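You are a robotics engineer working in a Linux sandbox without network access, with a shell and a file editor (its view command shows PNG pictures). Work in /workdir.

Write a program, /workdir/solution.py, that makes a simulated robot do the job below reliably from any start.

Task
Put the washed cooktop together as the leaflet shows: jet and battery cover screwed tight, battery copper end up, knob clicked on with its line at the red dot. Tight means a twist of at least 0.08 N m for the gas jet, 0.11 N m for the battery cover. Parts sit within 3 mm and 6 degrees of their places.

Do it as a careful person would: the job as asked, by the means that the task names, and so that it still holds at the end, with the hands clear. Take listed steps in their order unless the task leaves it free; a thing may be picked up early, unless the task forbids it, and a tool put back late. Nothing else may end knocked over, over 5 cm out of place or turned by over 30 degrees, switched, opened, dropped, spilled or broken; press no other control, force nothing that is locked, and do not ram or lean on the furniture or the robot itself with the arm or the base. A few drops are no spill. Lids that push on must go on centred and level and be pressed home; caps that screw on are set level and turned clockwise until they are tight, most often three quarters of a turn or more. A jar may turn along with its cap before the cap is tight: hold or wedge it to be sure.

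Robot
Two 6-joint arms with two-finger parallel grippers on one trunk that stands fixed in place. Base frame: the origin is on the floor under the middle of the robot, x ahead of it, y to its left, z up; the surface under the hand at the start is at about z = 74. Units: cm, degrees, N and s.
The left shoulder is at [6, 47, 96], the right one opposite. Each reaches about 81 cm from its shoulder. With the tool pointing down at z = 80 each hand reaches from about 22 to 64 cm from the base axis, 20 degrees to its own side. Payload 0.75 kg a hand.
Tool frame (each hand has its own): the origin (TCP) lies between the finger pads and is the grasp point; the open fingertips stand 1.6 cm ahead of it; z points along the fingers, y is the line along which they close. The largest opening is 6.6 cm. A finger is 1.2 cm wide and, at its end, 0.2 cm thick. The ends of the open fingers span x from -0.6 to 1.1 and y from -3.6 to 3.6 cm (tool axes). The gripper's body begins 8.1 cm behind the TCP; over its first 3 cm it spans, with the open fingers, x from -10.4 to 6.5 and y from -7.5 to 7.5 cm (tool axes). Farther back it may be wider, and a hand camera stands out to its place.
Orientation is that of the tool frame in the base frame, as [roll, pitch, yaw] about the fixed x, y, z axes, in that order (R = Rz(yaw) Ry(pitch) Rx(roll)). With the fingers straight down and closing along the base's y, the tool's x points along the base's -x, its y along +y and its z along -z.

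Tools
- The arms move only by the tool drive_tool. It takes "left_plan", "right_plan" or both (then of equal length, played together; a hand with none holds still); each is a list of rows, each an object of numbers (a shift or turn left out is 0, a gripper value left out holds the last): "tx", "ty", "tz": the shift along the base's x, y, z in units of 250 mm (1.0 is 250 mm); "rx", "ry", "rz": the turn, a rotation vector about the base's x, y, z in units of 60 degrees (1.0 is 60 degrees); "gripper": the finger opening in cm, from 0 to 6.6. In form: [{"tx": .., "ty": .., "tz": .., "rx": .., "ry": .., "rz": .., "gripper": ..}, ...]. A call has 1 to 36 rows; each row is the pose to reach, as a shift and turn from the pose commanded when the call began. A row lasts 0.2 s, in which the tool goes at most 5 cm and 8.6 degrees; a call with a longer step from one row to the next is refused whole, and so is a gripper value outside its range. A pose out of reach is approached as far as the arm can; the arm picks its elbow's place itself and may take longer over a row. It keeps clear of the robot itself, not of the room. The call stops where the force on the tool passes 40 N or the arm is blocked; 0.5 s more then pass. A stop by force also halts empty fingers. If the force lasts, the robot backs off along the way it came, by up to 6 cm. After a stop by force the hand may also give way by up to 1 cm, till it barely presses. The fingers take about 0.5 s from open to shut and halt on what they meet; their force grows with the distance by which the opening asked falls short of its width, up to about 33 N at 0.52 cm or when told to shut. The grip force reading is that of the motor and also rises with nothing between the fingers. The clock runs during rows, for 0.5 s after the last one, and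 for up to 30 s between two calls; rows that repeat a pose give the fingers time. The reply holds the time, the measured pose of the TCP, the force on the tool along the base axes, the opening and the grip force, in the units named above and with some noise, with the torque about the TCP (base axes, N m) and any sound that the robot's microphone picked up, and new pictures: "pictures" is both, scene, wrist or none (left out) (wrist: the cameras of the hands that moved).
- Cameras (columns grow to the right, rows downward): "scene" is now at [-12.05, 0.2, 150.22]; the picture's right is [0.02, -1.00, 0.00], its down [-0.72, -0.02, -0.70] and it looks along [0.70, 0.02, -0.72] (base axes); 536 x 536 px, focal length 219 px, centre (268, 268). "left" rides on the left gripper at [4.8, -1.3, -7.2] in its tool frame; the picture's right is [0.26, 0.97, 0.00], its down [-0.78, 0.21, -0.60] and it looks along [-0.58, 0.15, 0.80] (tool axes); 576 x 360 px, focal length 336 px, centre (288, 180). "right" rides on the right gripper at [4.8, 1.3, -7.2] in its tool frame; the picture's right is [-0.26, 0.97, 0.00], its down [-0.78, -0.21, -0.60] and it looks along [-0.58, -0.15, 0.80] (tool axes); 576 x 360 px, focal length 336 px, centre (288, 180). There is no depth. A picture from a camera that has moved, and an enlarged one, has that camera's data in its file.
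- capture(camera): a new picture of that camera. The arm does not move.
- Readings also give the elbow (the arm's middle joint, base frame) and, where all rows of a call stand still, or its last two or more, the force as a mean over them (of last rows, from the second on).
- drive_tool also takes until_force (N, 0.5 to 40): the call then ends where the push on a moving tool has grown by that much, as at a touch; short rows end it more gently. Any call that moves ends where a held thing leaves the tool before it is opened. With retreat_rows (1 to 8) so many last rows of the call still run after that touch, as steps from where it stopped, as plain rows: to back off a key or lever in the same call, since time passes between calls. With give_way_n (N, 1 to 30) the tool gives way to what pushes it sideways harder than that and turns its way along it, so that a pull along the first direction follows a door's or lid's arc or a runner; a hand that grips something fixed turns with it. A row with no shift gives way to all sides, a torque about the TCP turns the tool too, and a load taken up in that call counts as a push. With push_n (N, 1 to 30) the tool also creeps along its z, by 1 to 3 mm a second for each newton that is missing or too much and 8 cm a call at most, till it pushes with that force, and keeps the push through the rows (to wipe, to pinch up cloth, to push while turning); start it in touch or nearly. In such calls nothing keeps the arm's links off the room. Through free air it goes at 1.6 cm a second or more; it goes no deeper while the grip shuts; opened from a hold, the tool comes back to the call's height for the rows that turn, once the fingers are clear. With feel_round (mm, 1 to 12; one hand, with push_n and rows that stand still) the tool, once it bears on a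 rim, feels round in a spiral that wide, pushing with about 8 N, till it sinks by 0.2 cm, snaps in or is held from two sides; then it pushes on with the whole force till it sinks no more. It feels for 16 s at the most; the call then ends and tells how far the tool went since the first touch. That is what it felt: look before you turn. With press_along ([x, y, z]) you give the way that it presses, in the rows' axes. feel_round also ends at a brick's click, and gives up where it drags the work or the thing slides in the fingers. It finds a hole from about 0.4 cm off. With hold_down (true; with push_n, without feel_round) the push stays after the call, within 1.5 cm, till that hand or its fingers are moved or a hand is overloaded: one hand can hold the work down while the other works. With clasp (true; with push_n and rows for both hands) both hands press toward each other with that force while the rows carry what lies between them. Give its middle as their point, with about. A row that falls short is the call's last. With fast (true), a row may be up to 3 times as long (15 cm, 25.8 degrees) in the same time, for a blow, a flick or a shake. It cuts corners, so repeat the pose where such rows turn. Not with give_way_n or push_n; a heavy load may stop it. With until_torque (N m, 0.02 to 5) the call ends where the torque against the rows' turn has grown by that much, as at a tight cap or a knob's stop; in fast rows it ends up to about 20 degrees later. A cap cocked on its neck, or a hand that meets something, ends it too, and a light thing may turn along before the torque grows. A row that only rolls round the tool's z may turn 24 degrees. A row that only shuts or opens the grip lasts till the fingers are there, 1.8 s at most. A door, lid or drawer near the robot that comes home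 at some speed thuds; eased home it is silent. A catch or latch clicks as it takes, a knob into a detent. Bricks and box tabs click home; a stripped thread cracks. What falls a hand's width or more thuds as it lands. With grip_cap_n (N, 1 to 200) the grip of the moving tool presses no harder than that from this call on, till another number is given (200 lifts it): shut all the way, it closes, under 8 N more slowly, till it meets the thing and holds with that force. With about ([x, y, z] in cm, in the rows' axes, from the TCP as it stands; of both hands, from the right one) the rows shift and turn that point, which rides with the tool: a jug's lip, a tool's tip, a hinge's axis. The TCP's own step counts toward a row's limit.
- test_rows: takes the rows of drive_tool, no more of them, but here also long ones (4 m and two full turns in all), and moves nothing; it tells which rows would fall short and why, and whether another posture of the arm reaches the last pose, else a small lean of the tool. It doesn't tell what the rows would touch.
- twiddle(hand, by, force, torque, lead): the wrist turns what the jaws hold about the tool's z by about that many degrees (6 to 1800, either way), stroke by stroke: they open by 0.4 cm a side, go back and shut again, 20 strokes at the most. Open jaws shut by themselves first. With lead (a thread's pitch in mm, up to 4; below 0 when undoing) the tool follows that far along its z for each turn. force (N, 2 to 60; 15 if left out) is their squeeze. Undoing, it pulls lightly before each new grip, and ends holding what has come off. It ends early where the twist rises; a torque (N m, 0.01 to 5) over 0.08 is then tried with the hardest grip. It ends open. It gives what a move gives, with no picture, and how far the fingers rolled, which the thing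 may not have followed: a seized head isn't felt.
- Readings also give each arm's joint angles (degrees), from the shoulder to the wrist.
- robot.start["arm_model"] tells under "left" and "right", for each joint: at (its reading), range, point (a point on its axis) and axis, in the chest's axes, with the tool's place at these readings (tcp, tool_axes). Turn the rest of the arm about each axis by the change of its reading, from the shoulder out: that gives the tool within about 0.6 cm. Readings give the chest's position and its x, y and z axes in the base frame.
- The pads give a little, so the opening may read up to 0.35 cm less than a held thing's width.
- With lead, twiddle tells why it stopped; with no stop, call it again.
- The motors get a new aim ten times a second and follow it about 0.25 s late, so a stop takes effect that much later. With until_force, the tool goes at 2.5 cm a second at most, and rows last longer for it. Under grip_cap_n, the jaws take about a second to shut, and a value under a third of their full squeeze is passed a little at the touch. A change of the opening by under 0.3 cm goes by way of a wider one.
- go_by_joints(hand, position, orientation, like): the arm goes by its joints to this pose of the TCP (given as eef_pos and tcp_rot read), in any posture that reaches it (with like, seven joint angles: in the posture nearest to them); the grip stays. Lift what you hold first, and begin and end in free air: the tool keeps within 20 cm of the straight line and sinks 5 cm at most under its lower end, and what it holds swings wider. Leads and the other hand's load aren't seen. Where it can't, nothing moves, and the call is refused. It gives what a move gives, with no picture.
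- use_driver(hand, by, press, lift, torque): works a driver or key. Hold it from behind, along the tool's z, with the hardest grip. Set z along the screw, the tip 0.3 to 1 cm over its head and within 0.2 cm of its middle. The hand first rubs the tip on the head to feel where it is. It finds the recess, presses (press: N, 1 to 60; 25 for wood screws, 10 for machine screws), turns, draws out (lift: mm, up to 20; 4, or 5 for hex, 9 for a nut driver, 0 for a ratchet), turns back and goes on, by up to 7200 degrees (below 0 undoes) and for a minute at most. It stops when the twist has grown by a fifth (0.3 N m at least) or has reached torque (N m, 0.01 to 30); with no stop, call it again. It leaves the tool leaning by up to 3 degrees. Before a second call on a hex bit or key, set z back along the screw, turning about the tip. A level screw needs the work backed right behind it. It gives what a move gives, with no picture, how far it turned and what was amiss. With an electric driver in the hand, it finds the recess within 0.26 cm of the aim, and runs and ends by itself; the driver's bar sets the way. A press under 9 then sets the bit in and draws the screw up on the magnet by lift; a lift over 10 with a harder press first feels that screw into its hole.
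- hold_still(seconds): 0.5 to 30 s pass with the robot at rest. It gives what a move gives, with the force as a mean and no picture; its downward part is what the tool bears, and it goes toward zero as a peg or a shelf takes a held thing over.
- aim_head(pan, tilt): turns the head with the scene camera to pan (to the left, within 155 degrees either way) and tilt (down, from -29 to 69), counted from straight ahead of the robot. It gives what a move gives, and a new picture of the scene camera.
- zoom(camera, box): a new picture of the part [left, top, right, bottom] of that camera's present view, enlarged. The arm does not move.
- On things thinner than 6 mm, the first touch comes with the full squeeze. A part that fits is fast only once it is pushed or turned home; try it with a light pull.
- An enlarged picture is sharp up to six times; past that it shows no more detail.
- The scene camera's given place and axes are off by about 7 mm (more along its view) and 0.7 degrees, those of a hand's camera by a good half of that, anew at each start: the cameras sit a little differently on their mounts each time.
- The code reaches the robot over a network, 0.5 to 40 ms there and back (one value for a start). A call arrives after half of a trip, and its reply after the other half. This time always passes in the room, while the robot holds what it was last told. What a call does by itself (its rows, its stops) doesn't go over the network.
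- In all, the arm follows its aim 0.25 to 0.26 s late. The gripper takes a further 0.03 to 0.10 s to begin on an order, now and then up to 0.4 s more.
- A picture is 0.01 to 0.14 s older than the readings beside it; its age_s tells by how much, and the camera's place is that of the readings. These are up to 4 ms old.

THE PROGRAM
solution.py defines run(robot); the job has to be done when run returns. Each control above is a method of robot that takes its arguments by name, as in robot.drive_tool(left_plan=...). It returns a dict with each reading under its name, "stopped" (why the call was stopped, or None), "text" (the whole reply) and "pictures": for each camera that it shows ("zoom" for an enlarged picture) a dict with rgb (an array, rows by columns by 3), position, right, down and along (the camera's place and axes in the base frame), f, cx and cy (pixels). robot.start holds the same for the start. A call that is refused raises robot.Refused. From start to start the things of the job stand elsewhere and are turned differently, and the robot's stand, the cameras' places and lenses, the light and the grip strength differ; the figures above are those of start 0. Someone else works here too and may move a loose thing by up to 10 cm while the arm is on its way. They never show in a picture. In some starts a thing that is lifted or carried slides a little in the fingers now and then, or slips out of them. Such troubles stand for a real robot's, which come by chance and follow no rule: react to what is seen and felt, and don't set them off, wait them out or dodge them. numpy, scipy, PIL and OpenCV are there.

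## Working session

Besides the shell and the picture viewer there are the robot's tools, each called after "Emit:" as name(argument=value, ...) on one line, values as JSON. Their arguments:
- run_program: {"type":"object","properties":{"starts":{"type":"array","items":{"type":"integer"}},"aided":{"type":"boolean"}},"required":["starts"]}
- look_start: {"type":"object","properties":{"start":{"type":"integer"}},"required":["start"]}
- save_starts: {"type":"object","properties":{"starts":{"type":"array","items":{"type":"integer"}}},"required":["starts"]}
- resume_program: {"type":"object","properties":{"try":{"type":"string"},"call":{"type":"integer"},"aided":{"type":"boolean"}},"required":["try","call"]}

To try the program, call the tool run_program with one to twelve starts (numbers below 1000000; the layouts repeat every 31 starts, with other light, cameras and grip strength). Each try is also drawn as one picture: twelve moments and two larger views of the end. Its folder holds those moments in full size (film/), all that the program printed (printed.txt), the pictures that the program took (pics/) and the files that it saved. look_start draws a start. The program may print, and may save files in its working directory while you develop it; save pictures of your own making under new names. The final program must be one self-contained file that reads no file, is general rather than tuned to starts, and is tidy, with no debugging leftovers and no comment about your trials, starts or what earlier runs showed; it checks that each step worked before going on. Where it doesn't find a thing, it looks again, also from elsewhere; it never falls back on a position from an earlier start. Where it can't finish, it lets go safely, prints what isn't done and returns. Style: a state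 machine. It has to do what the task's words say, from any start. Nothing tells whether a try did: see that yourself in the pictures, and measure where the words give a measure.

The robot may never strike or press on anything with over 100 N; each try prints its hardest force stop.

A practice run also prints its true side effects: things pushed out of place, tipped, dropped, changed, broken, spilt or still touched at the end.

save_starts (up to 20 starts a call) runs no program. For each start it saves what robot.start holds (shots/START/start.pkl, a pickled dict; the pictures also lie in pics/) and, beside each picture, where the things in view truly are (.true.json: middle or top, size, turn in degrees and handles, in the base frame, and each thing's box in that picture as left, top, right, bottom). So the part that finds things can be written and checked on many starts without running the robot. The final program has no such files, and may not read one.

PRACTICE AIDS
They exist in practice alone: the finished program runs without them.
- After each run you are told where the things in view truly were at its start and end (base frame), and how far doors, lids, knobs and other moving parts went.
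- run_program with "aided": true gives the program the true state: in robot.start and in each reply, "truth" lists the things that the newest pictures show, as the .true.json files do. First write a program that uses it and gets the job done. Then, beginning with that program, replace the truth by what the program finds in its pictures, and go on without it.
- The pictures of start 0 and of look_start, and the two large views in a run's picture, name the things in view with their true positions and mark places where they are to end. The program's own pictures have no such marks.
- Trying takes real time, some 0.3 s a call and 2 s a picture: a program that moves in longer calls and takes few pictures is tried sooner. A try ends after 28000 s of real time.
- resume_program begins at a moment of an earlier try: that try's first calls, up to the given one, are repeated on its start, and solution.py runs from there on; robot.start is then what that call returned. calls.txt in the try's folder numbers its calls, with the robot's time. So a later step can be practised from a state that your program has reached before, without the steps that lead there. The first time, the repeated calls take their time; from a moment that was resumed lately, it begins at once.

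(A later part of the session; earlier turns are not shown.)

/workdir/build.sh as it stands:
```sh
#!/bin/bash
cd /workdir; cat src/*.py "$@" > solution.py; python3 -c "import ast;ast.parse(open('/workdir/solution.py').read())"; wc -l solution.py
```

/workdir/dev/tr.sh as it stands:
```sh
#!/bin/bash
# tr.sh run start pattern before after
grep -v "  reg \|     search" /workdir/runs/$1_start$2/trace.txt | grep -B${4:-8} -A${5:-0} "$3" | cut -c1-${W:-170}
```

View /tmp/final_033.png

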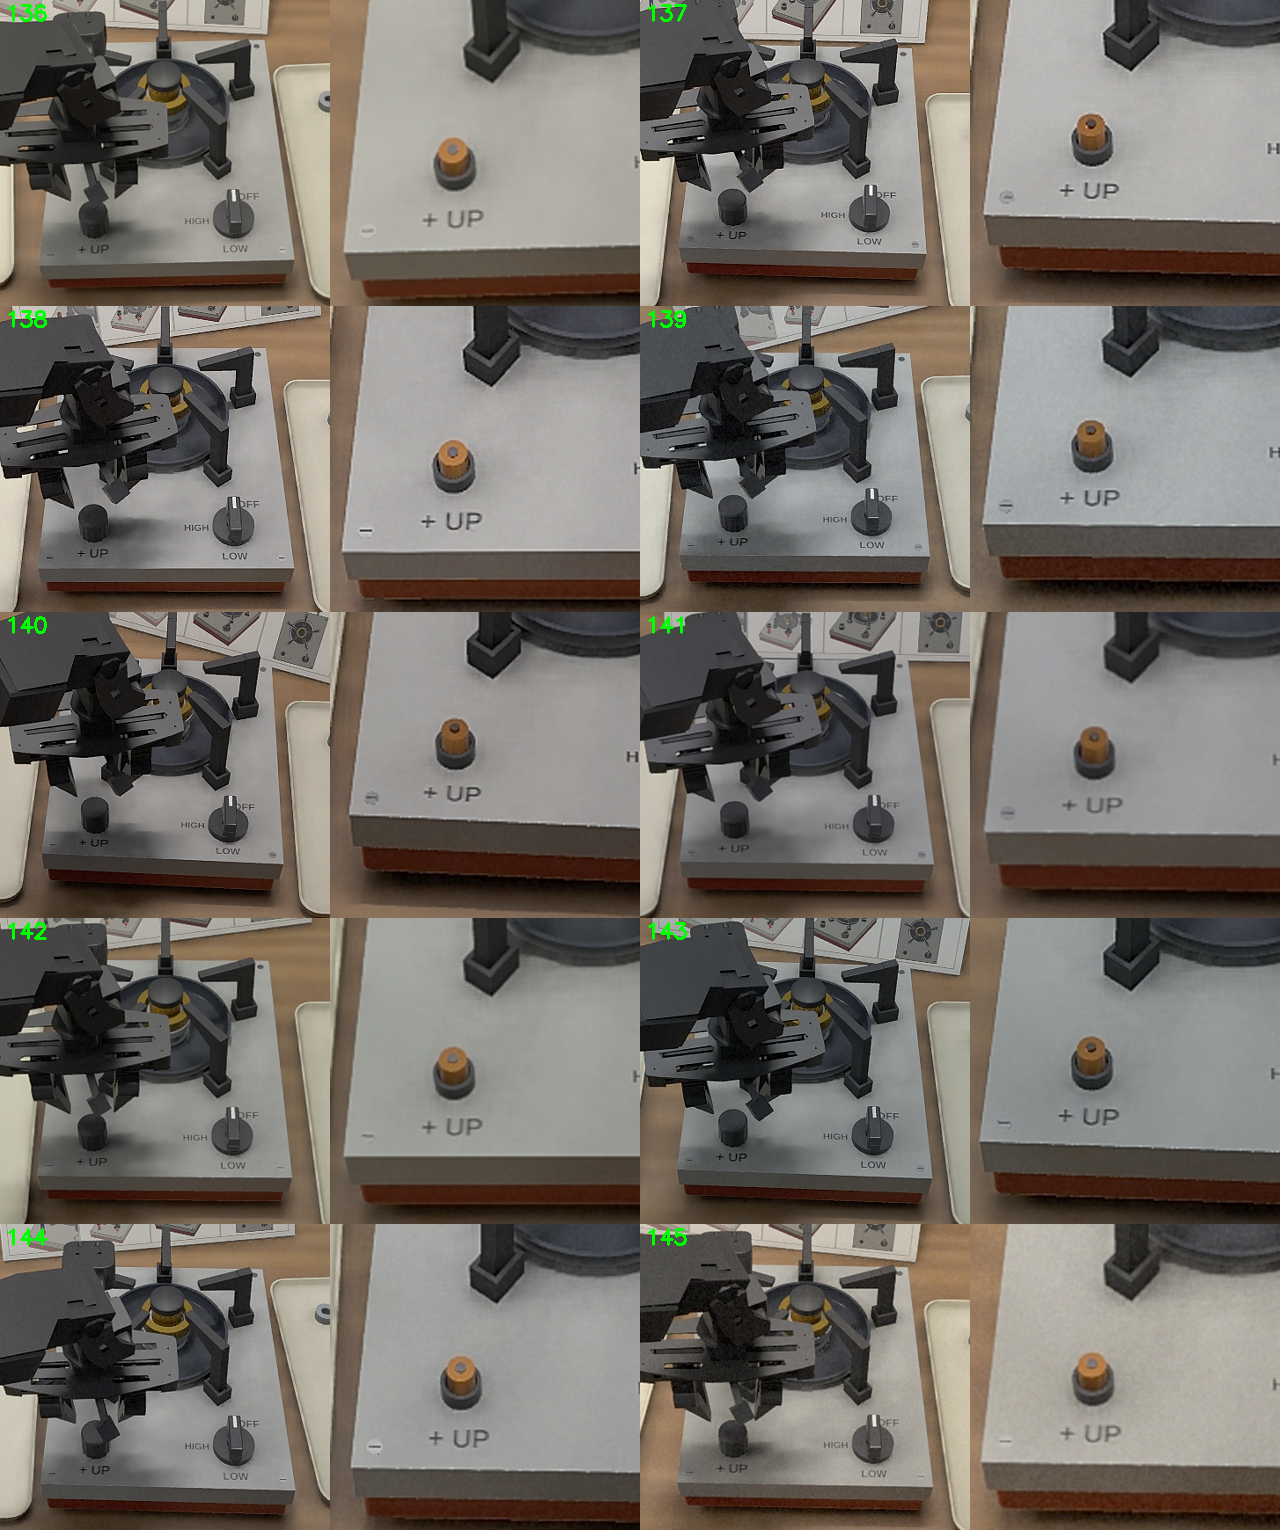

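```bash
cd /workdir && ./build.sh && python3 dev/lint.py; wc -l solution.py; diff -r src /tmp/src_033 && echo same; grep -n "trace\|open(\|pickle\|truth" solution.py | head; dev/tr.sh 033 143 swing | tail -40
```

```text
2445 solution.py
undefined set()
unused ['align', 'check', 'click', 'finish', 'hand_over', 'insert', 'put_down', 'recover', 'start_thread', 'survey', 'tighten']
self attrs missing set()
2445 solution.py
same
--
1654.7    push [ 0.    0.   -0.2   0.35 -0.05  0.2 ] h 0.79 F [ 1 -3  4] lag [1.22 0.4 ]
1655.7    push [-0.01 -0.04 -0.2   0.35 -0.06  0.21] h 0.34 F [ 0 -1  4] lag [0.82 0.55]
1655.7   advance left -0.06 dt 9.7
1655.7 START_THREAD battery cover q2=82 left str120 pinch0 lean11 az9 cost0.8
1662.9    push [-0.02 -0.03 -0.3   0.15  0.04 -0.  ] h 0.31 F [ 4 -6  9] lag [1.07 0.69]
1663.8    push [-0.03 -0.02 -0.2   0.21  0.12  0.09] h 0.29 F [ 1 -4 13] lag [1.38 0.46]
1664.8    push [-0.04 -0.02 -0.2   0.4   0.21  0.16] h 0.29 F [ 0 -3 15] lag [1.53 0.58]
1664.8   advance left 0.79 dt 2.8
1670.5   swing -120.01 off [-0.06 -0.04 -0.05] tq [-0.36 -0.42  0.17] F [-9.4  8.2 -1.1]
--
1698.3    push [-0.11 -0.08 -0.52  0.15 -0.2  -0.12] h 3.89 F [ 2 -3  4] lag [1.23 0.31]
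1699.2    push [-0.04 -0.07 -0.3   0.29 -0.14 -0.04] h 3.62 F [1 0 4] lag [1.22 0.41]
1700.1    push [ 0.   -0.06 -0.3   0.23 -0.15 -0.04] h 3.3 F [ 2 -2  4] lag [1.24 0.25]
1701.0    push [-0.01 -0.01 -0.29  0.34  0.2  -0.04] h 2.94 F [-2  2  4] lag [1.24 0.22]
1702.0    push [ 0.14 -0.03 -0.27  0.22 -0.04  0.16] h 2.76 F [0 0 4] lag [1.21 0.43]
1702.9    push [-0.03  0.06 -0.15  0.53  0.13  0.25] h 2.59 F [ 0 -1  4] lag [1.18 0.44]
1702.9   advance left -0.05 dt 9.2
1704.0   grip left 0 -> 2.85 23.5 
1710.7   swing -120.29 off [-0.1  -0.02 -0.04] tq [-0.11 -0.42  0.11] F [-6.7  8.   0.5]
1712.7   grip left 4.06 -> 4.03 0.1 
1720.8   grip left 0 -> 2.81 23.0 
1727.8   swing -120.08 off [-0.2  -0.14 -0.04] tq [-0.25 -0.6   0.07] F [-11.2  11.7  -1.2]
1729.9   grip left 4.06 -> 4.11 0.1 
1738.9   grip left 0 -> 2.77 23.0 
1745.5   swing -120.39 off [-0.09 -0.05 -0.06] tq [-0.17 -0.52  0.08] F [-8.9  9.2  3. ]
1747.5   grip left 4.06 -> 4.11 0.1 
1755.6   grip left 0 -> 2.77 23.4 
1762.7   swing -120.14 off [-0.03  0.   -0.07] tq [-0.27 -0.51  0.08] F [-9.9 10.8  1.7]
1764.7   grip left 4.06 -> 4.11 0.1 
1772.8   grip left 0 -> 2.77 22.6 
1779.8   swing -118.45 off [ 0.07  0.12 -0.05] tq [-0.09 -0.34  0.39] F [-8.9 10.7  0. ]
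1781.9   grip left 4.06 -> 4.07 0.0 
1789.8   grip left 0 -> 2.85 22.7 
1792.7   STOP stopped in row 6 (left hand): the torque grew by the amount asked; the commanded pose is now the measured one
1792.7   swing -17.46 off [0.11 0.04 0.02] tq [-0.18 -0.14 -0.19] F [-3.8  7.  -4.5]
1794.7   grip left 4.06 -> 4.11 0.1 
1799.5   grip left 0 -> 2.85 22.9 
1802.5   STOP stopped in row 4 (left hand): the torque grew by the amount asked; the commanded pose is now the measured one
1802.5   swing -14.73 off [-0.02 -0.02 -0.02] tq [-0.56 -0.23 -0.11] F [-5.9  8.6 -3.7]
```

```bash
cd /workdir && dev/tr.sh 033 143 "TIGHTEN\|START_THREAD" 0 0 | head; ls; ls tries 2>/dev/null | tail -5; grep -n "def tighten" -A75 solution.py
```

```text
 218.5 START_THREAD gas jet q2=55 right str90 pinch0 lean30 az89 cost1.5
--
 247.4 TIGHTEN gas jet
--
1655.7 START_THREAD battery cover q2=82 left str120 pinch0 lean11 az9 cost0.8
--
1686.7 TIGHTEN battery cover
build.sh
dev
exp
pics
runs
shots
solution.py
src
start0
tab.py
2375:    def tighten(self):
2376-        """Turns the part clockwise, stroke by stroke, till it is felt to be tight."""
2377-        berth = self.berth = self.on_thread(self.planner.endings[0])
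2378-        self.park(self.free_arm)
2379-        self.approach(berth)
2380-        self.close_in(berth)
2381-        self.load = Thing(self.step.shape, inverse(berth.hold.tool))
2382-        self.stroke()
2383-        while not self.screwing.over:
2384-            self.follow_cooktop(self.held)
2385-            self.arm.settle(self.on_thread(berth).tool, within=0.15)
2386-            self.grasp(berth)
2387-            self.stroke()
2388-        if not self.screwing.tight:
2389-            print(f"The {self.step.name} could not be felt to be tight.")
2390-        return State.CHECK
2391-
2392-    def check(self):
2393-        """Lets go, and measures whether the part sits in its place."""
2394-        scene, step = self.scene, self.step
2395-        if self.load:
2396-            self.release()
2397-        self.follow_cooktop(self.part)
2398-        screw = step.fastening == "screw"
2399-        started = screw and not self.screwing.over
2400-        highest = step.let_go + 0.2 if started else 0.12 if screw else 0.2
2401-        for looks in (0, 2):
2402-            aside, above, angle = self.measure_seat(looks)
2403-            sits = aside < 0.25 and above < highest and angle < 5
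2404-            if sits:
2405-                break
2406-        if sits and started:
2407-            return State.TIGHTEN
2408-        if sits and (self.clicked or step.fastening != "click"):
2409-            scene.fitted.append(self.part)
2410-            self.todo.pop(0)
2411-            self.seated, self.troubles, scene.mistaken = False, 0, []
2412-            for arm in self.rig.arms:
2413-                arm.shunned.clear()
2414-            return State.CHOOSE
2415-        if screw and aside < 0.45 and above < step.let_go + 0.2:
2416-            self.screwing, self.troubles = Screwing(step), self.troubles + 3
2417-            return State.TIGHTEN if self.troubles < PATIENCE else State.FINISH
2418-        self.seated = False
2419-        scene.loose.append(self.part)
2420-        raise Trouble(f"the {step.name} does not sit right")
2421-
2422-    def recover(self):
2423-        """Goes on after a trouble, by where the part of the present step is."""
2424-        giving_up = self.troubles >= PATIENCE
2425-        for arm in self.rig.arms:
2426-            arm.shunned.append(arm.tool)
2427-        if self.seated and not giving_up:
2428-            return State.CHECK
2429-        if self.load and self.seated:
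2430-            self.release()
2431-        if self.load and self.berth.gripping:
2432-            self.arm.slide(shift(z=self.step.hover - self.step.let_go) @ self.arm.tool, 0.4)
2433-            return State.PUT_DOWN if giving_up or self.troubles == 5 else State.CARRY
2434-        self.load = None
2435-        if giving_up:
2436-            return State.FINISH
2437-        return State.CALIBRATE if self.head_steel is None else State.SURVEY
2438-
2439-    def finish(self):
2440-        """Takes both hands clear."""
2441-        self.park(*self.rig.arms)
2442-
2443-
2444-def run(robot):
2445-    Job(robot).run()
```

```bash
cd /workdir && cat dev/tr.sh; ls runs | tail -5; ls runs/*033* | head -20; sed -n 2270,2375p solution.py; grep -n "class Screwing" -A75 solution.py
```

```text
#!/bin/bash
# tr.sh run start pattern before after
grep -v "  reg \|     search" /workdir/runs/$1_start$2/trace.txt | grep -B${4:-8} -A${5:-0} "$3" | cut -c1-${W:-170}
033_start141
033_start142
033_start143
033_start144
033_start145
runs/033_start136:
calls.txt
film
film.png
o001_closer_jet.jpg
o001_closer_jet.pkl
o002_pick_jet.jpg
o002_pick_jet.pkl
o003_align_jet.jpg
o003_align_jet.pkl
o004_check_jet.jpg
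o004_check_jet.pkl
o005_cooktop.jpg
o006_cooktop.jpg
o007_check_jet.jpg
o007_check_jet.pkl
o008_closer_guard.jpg
o008_closer_guard.pkl
o009_pick_guard.jpg
o009_pick_guard.pkl
        seen, score = confirm([arm.look()], part, others, (0.6, 0.6, 0), JUST_SEEN)
        if score < FAINT:
            raise Trouble(f"the {self.step.name} is not where it was")
        place = uprighted(part.pose, seen.pose) if part.shape.round else seen.pose
        self.close_in(replace(self.berth, tool=place @ inverse(part.pose) @ self.berth.tool))
        self.scene.loose.remove(part)
        self.load = Thing(part.shape, inverse(self.berth.hold.tool))
        arm.slide(shift(z=self.scene.rise_for(part) + 0.5) @ arm.tool, 0.5)
        return State.CARRY

    def carry(self):
        """Takes the held part to over its place, or to a change of hold."""
        self.follow_cooktop(self.held)
        placing = self.planner.placing(self.arm, self.berth.hold)
        if not placing or placing.cost > self.planner.endings[0].cost + PASSING_COST + 1.5:
            giver = replace(self.berth, cost=0)
            self.meeting = self.planner.passing([giver])
            if not placing and not self.meeting:
                self.meeting = self.planner.relaying(giver)
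            if self.meeting and (not placing or self.meeting.cost < placing.cost):
                return State.HAND_OVER
        if not placing:
            return State.PUT_DOWN
        self.berth = placing
        self.park(self.free_arm)
        over = shift(z=self.step.hover - self.step.let_go) @ placing.tool
        self.go(self.arm, self.arm.joints_for(shift(z=1.8) @ over))
        self.arm.settle(shift(z=0.6) @ over, within=0.3)
        return State.ALIGN

    def hand_over(self):
        """Passes the held part to the other hand."""
        giving, taking = self.meeting.giving, self.meeting.taking
        self.park(taking.arm)
        self.go(giving.arm, giving.arm.joints_for(giving.tool))
        giving.arm.settle(giving.tool, within=0.3)
        self.measure_load(self.second_looks(self.held, 2))
        planned = taking.tool @ inverse(taking.hold.tool)
        for move in (self.approach, self.close_in):
            part = self.held
            place = uprighted(planned, part.pose) if part.shape.round else part.pose
            move(replace(taking, tool=place @ taking.hold.tool))
        giving.arm.grip(giving.hold.opening)
        self.berth, self.load = taking, Thing(part.shape, inverse(taking.hold.tool))
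        giving.arm.slide(giving.arm.tool @ shift(z=-6))
        return State.CARRY

    def put_down(self):
        """Sets the held part down in a free place, to take it anew or to leave it there."""
        self.troubles += 1
        _, part, berth = self.planner.putting_down(self.arm, self.berth.hold)
        if not part:
            _, part, berth = self.planner.putting_down(self.arm, self.berth.hold, useful=False)
        if not part:
            raise Trouble(f"there is no place to put the {self.step.name} down")
        self.berth, arm = berth, self.arm
        self.park(self.free_arm)
        self.go(arm, arm.joints_for(shift(z=3) @ berth.tool))
        if self.troubles < PATIENCE:
            self.measure_load([arm.look()])
        place = uprighted(self.held.pose, part.pose) if part.shape.round else part.pose
        arm.settle(shift(z=1.5) @ place, self.load.pose, 0.2)
        arm.advance(shift(z=-0.1) @ place, self.load.pose)
        self.release()
        self.scene.loose.append(self.part)
        return State.CHOOSE if self.troubles < PATIENCE else State.FINISH

    def align(self):
        """Measures where the held part is over its place, and sets it straight."""
        for looks in (2, 0, 0):
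            self.measure_load(self.second_looks(self.held, looks))
            aside, _, angle = misplacement(self.held, self.goal(0))
            hold = self.berth.hold
            q = self.arm.joints_for(self.goal(self.step.let_go) @ hold.tool)
            if not allowed(q) or self.planner.space.room(self.arm, q, hold.opening) < 0.4:
                raise Trouble(f"the {self.step.name} has shifted in the hand")
            self.arm.settle(self.goal(self.step.hover), self.load.pose, 0.08)
            if aside < 0.4 and angle < 3:
                break
        return State.INSERT

    def insert(self):
        """Lowers the held part on to its seat."""
        step, arm = self.step, self.arm
        self.rig.sounds.clear()
        mouth = step.entry - step.let_go
        if arm.advance(self.goal(step.let_go), self.load.pose, UP, mouth, step.slack) > step.slack:
            raise Trouble(f"the {step.name} does not go in")
        self.seated, self.clicked, self.screwing = True, False, Screwing(step)
        return {"click": State.CLICK, "screw": State.START_THREAD}.get(step.fastening, State.CHECK)

    def click(self):
        """Presses the part down till it is heard to snap on."""
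        for _ in range(6):
            if "snap" not in self.rig.sounds:
                self.arm.nudge(np.r_[-0.25 * UP, 0, 0, 0], self.load.pose, pushing=True)
        self.clicked = "snap" in self.rig.sounds
        return State.CHECK

    def start_thread(self):
        """Presses the part lightly on its thread and gives it a first turn."""
        self.park(self.free_arm)
        self.stroke()
        return State.CHECK

    def tighten(self):
1889:class Screwing:
1890-    """How far a part has been screwed on, and what the hand has felt in doing so."""
1891-
1892-    def __init__(self, step):
1893-        self.step, self.turns = step, 0.0
1894-        self.stops = 0                          # strokes stopped by the twist since it ran free
1895-        self.running, self.bearing = [], []     # torques read before and after the thread's end
1896-
1897-    @property
1898-    def early(self):
1899-        """Whether so much thread is left that a stop is likely to come from the arm's friction."""
1900-        return self.turns < 0.85 * self.step.turns
1901-
1902-    @property
1903-    def limit(self):
1904-        """The torque at which the next stroke is to stop; it sinks if the fingers slip sooner."""
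1905-        margin = max(1.85 - 0.2 * len(self.bearing), 1.25)
1906-        return margin * self.step.twist + 0.03 * self.stops * self.early
1907-
1908-    def note(self, angle, torque, stopped):
1909-        self.turns += angle / 360
1910-        if stopped:
1911-            self.stops += 1
1912-        elif self.early:
1913-            self.stops = 0
1914-            self.running.append(torque)
1915-        elif self.turns > self.step.turns:
1916-            self.bearing.append(torque)
1917-
1918-    @property
1919-    def tight(self):
1920-        """Whether the twist stops the hand again and again, or is high while the fingers slip."""
1921-        if self.stops >= (4 if self.early else 2):
1922-            return True
1923-        if len(self.bearing) < 4 or not self.running:
1924-            return False
1925-        return np.mean(self.bearing[-4:]) - np.median(self.running) > 1.25 * self.step.twist
1926-
1927-    @property
1928-    def over(self):
1929-        return self.tight or self.turns > self.step.turns + 3
1930-
1931-
1932-class State(Enum):
1933-    CALIBRATE = auto()
1934-    SURVEY = auto()
1935-    CHOOSE = auto()
1936-    PICK = auto()
1937-    CARRY = auto()
1938-    HAND_OVER = auto()
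1939-    PUT_DOWN = auto()
1940-    ALIGN = auto()
1941-    INSERT = auto()
1942-    CLICK = auto()
1943-    START_THREAD = auto()
1944-    TIGHTEN = auto()
1945-    CHECK = auto()
1946-    RECOVER = auto()
1947-    FINISH = auto()
1948-
1949-
1950-class Job:
1951-    """The state machine. Each state is the method of its name, and returns the next state."""
1952-
1953-    def __init__(self, robot):
1954-        self.rig = Rig(robot)
1955-        picture = robot.start["pictures"]["scene"]
1956-        self.head, self.head_steel = given_place(picture), None
1957-        self.head_lens = {key: picture[key] for key in ("f", "cx", "cy")}
1958-        self.scene, self.planner, self.meeting = None, None, None
1959-        self.todo = list(STEPS)
1960-        self.part = None        # the part of the present step, where it stands
1961-        self.berth = None       # the arm, hold and pose of the grasp in progress
1962-        self.load = None        # the held part, in the tool's frame
1963-        self.seated = False     # whether the part is on its seat, so that it is not to be lifted
1964-        self.clicked = False
```

```bash
cd /workdir && grep -v "  reg \|     search" runs/033_start143/trace.txt | awk '$1>=218 && $1<=620' | grep -i "swing\|grip right 0\|STOP\|CHECK\|stroke" | cut -c1-150 | head -50; grep -n "def stroke" -A32 solution.py; cat runs/033_start143/printed.txt | head -30
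```

```text
 231.3   swing -90.95 off [ 0.02 -0.17 -0.04] tq [ 0.46 -0.01  0.11] F [-10.7 -16.1  -0.1]
 238.1 CHECK gas jet
 247.4   snap o004_check_jet.jpg score 0.61 moved [-0.16 -0.31 -0.11  0.23  0.22  0.  ] at [49.53 -1.43 82.11] tilt 0.54
 265.6   grip right 0 -> 1.66 23.0 
 272.6   swing -90.47 off [ 0.08 -0.13 -0.01] tq [0.5  0.02 0.18] F [ -5.8 -12.7   0. ]
 282.3   grip right 0 -> 1.66 22.7 
 288.9   swing -91.28 off [ 0.14 -0.13 -0.07] tq [ 0.52 -0.09  0.19] F [-10.7 -16.9   1.4]
 298.8   grip right 0 -> 1.66 23.2 
 304.8   swing -90.78 off [-0.01  0.03 -0.01] tq [0.4  0.   0.15] F [-11.  -16.1   2. ]
 316.5   grip right 0 -> 1.66 23.2 
 323.2   swing -90.22 off [ 0.06 -0.01  0.  ] tq [-0.01 -0.04 -0.06] F [ 1.4 -1.2 -0.8]
 332.9   grip right 0 -> 1.66 22.6 
 339.9   swing -90.81 off [ 0.07 -0.1  -0.05] tq [0.43 0.14 0.14] F [ -8.8 -12.7   1.7]
 350.7   grip right 0 -> 1.66 23.4 
 357.8   swing -90.42 off [-0.01  0.03 -0.02] tq [0.31 0.09 0.18] F [ -8.1 -12.7   2. ]
 368.6   grip right 0 -> 1.66 23.0 
 374.0   swing -90.49 off [ 0.11 -0.07 -0.01] tq [0.43 0.04 0.12] F [-10.6 -15.7   1.2]
 384.8   grip right 0 -> 1.66 23.2 
 391.5   swing -90.09 off [ 0.03 -0.02 -0.03] tq [ 0.21 -0.19  0.15] F [ -7.5 -13.4   2.6]
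 400.7   grip right 0 -> 1.66 22.6 
 407.4   swing -90.46 off [ 0.22 -0.14 -0.01] tq [0.33 0.04 0.11] F [ -9.9 -13.9   3.2]
 417.3   grip right 0 -> 1.66 22.6 
 423.6   swing -90.02 off [ 0.07 -0.01 -0.01] tq [ 0.31 -0.05  0.1 ] F [ -7.2 -11.9   1. ]
 431.6   grip right 0 -> 1.66 23.0 
 439.9   swing -88.96 off [-0.06 -0.03 -0.01] tq [ 0.19 -0.06  0.27] F [ -6.4 -10.6  -0.4]
 450.6   grip right 0 -> 1.7 23.1 
 458.4   swing -89.1 off [-0.18  0.02 -0.02] tq [0.17 0.01 0.31] F [ -8.6 -12.1   1. ]
 467.2   grip right 0 -> 1.7 23.1 
 473.0   swing -89.8 off [ 0.23 -0.09  0.  ] tq [ 0.31 -0.01  0.26] F [ -8.2 -14.5   1.6]
 481.9   grip right 0 -> 1.7 23.1 
 490.9   swing -89.78 off [ 0.06 -0.16 -0.02] tq [ 0.22 -0.21  0.36] F [ -8.1 -13.3   2.3]
 497.3 CHECK gas jet
 506.2   snap o005_check_jet.jpg score 0.63 moved [ 0.08 -0.05  0.19  0.56 -1.01 -0.  ] at [49.51 -1.43 81.84] tilt 0.21
 579.5 CHECK drip guard
 583.4   snap o009_check_guard.jpg score 0.66 moved [ 0.06  0.1  -0.12  0.5   0.67  0.  ] at [49.54 -1.34 81.62] tilt 0.36
2061:    def stroke(self):
2062-        """Turns the held part clockwise, opens and comes back. The first stroke also presses."""
2063-        arm, first = self.arm, self.screwing.turns == 0
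2064-        if first:
2065-            arm.advance(self.goal(-0.5), self.load.pose)
2066-        else:
2067-            arm.relax()
2068-        start, axis, limit = arm.tool, self.held.pose[:3, 3], self.screwing.limit
2069-        stopped = arm.swing(axis, -self.berth.stroke, pushing=first, until_torque=limit)
2070-        angle = difference(start, arm.tool)[5]
2071-        self.screwing.note(angle, arm.reading("ft_torque")[2], stopped and "torque" in stopped)
2072-        arm.follow([arm.q])
2073-        arm.grip(self.berth.hold.opening)
2074-        arm.swing(axis, angle)
2075-        if stopped and "torque" not in stopped:
2076-            raise Trouble(f"the {arm.side} arm was stopped: {stopped}")
2077-
2078-    def on_thread(self, berth):
2079-        """A screwing berth at the part that is on its thread, wherever the cooktop now stands."""
2080-        place = self.scene.place_of(self.step) @ shift(z=self.step.let_go / 2)
2081-        return replace(berth, tool=place @ turn(2, berth.spin) @ berth.hold.tool)
2082-
2083-    # ------------------------------------------------------------ looking
2084-
2085-    def head_view(self, target, radius):
2086-        return self.rig.look("scene", self.head_lens, lambda: self.head, self.head_steel,
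2087-                             target, radius)
2088-
2089-    def follow_cooktop(self, *others):
2090-        if self.scene.find_cooktop(self.head_view(self.scene.cooktop.centre, 26), others):
2091-            self.planner = Planner(self.rig, self.scene, self.step)
2092-
2093-    def watch(self, arm, thing, views, radius):
insert: the pan support 2 does not go in
```

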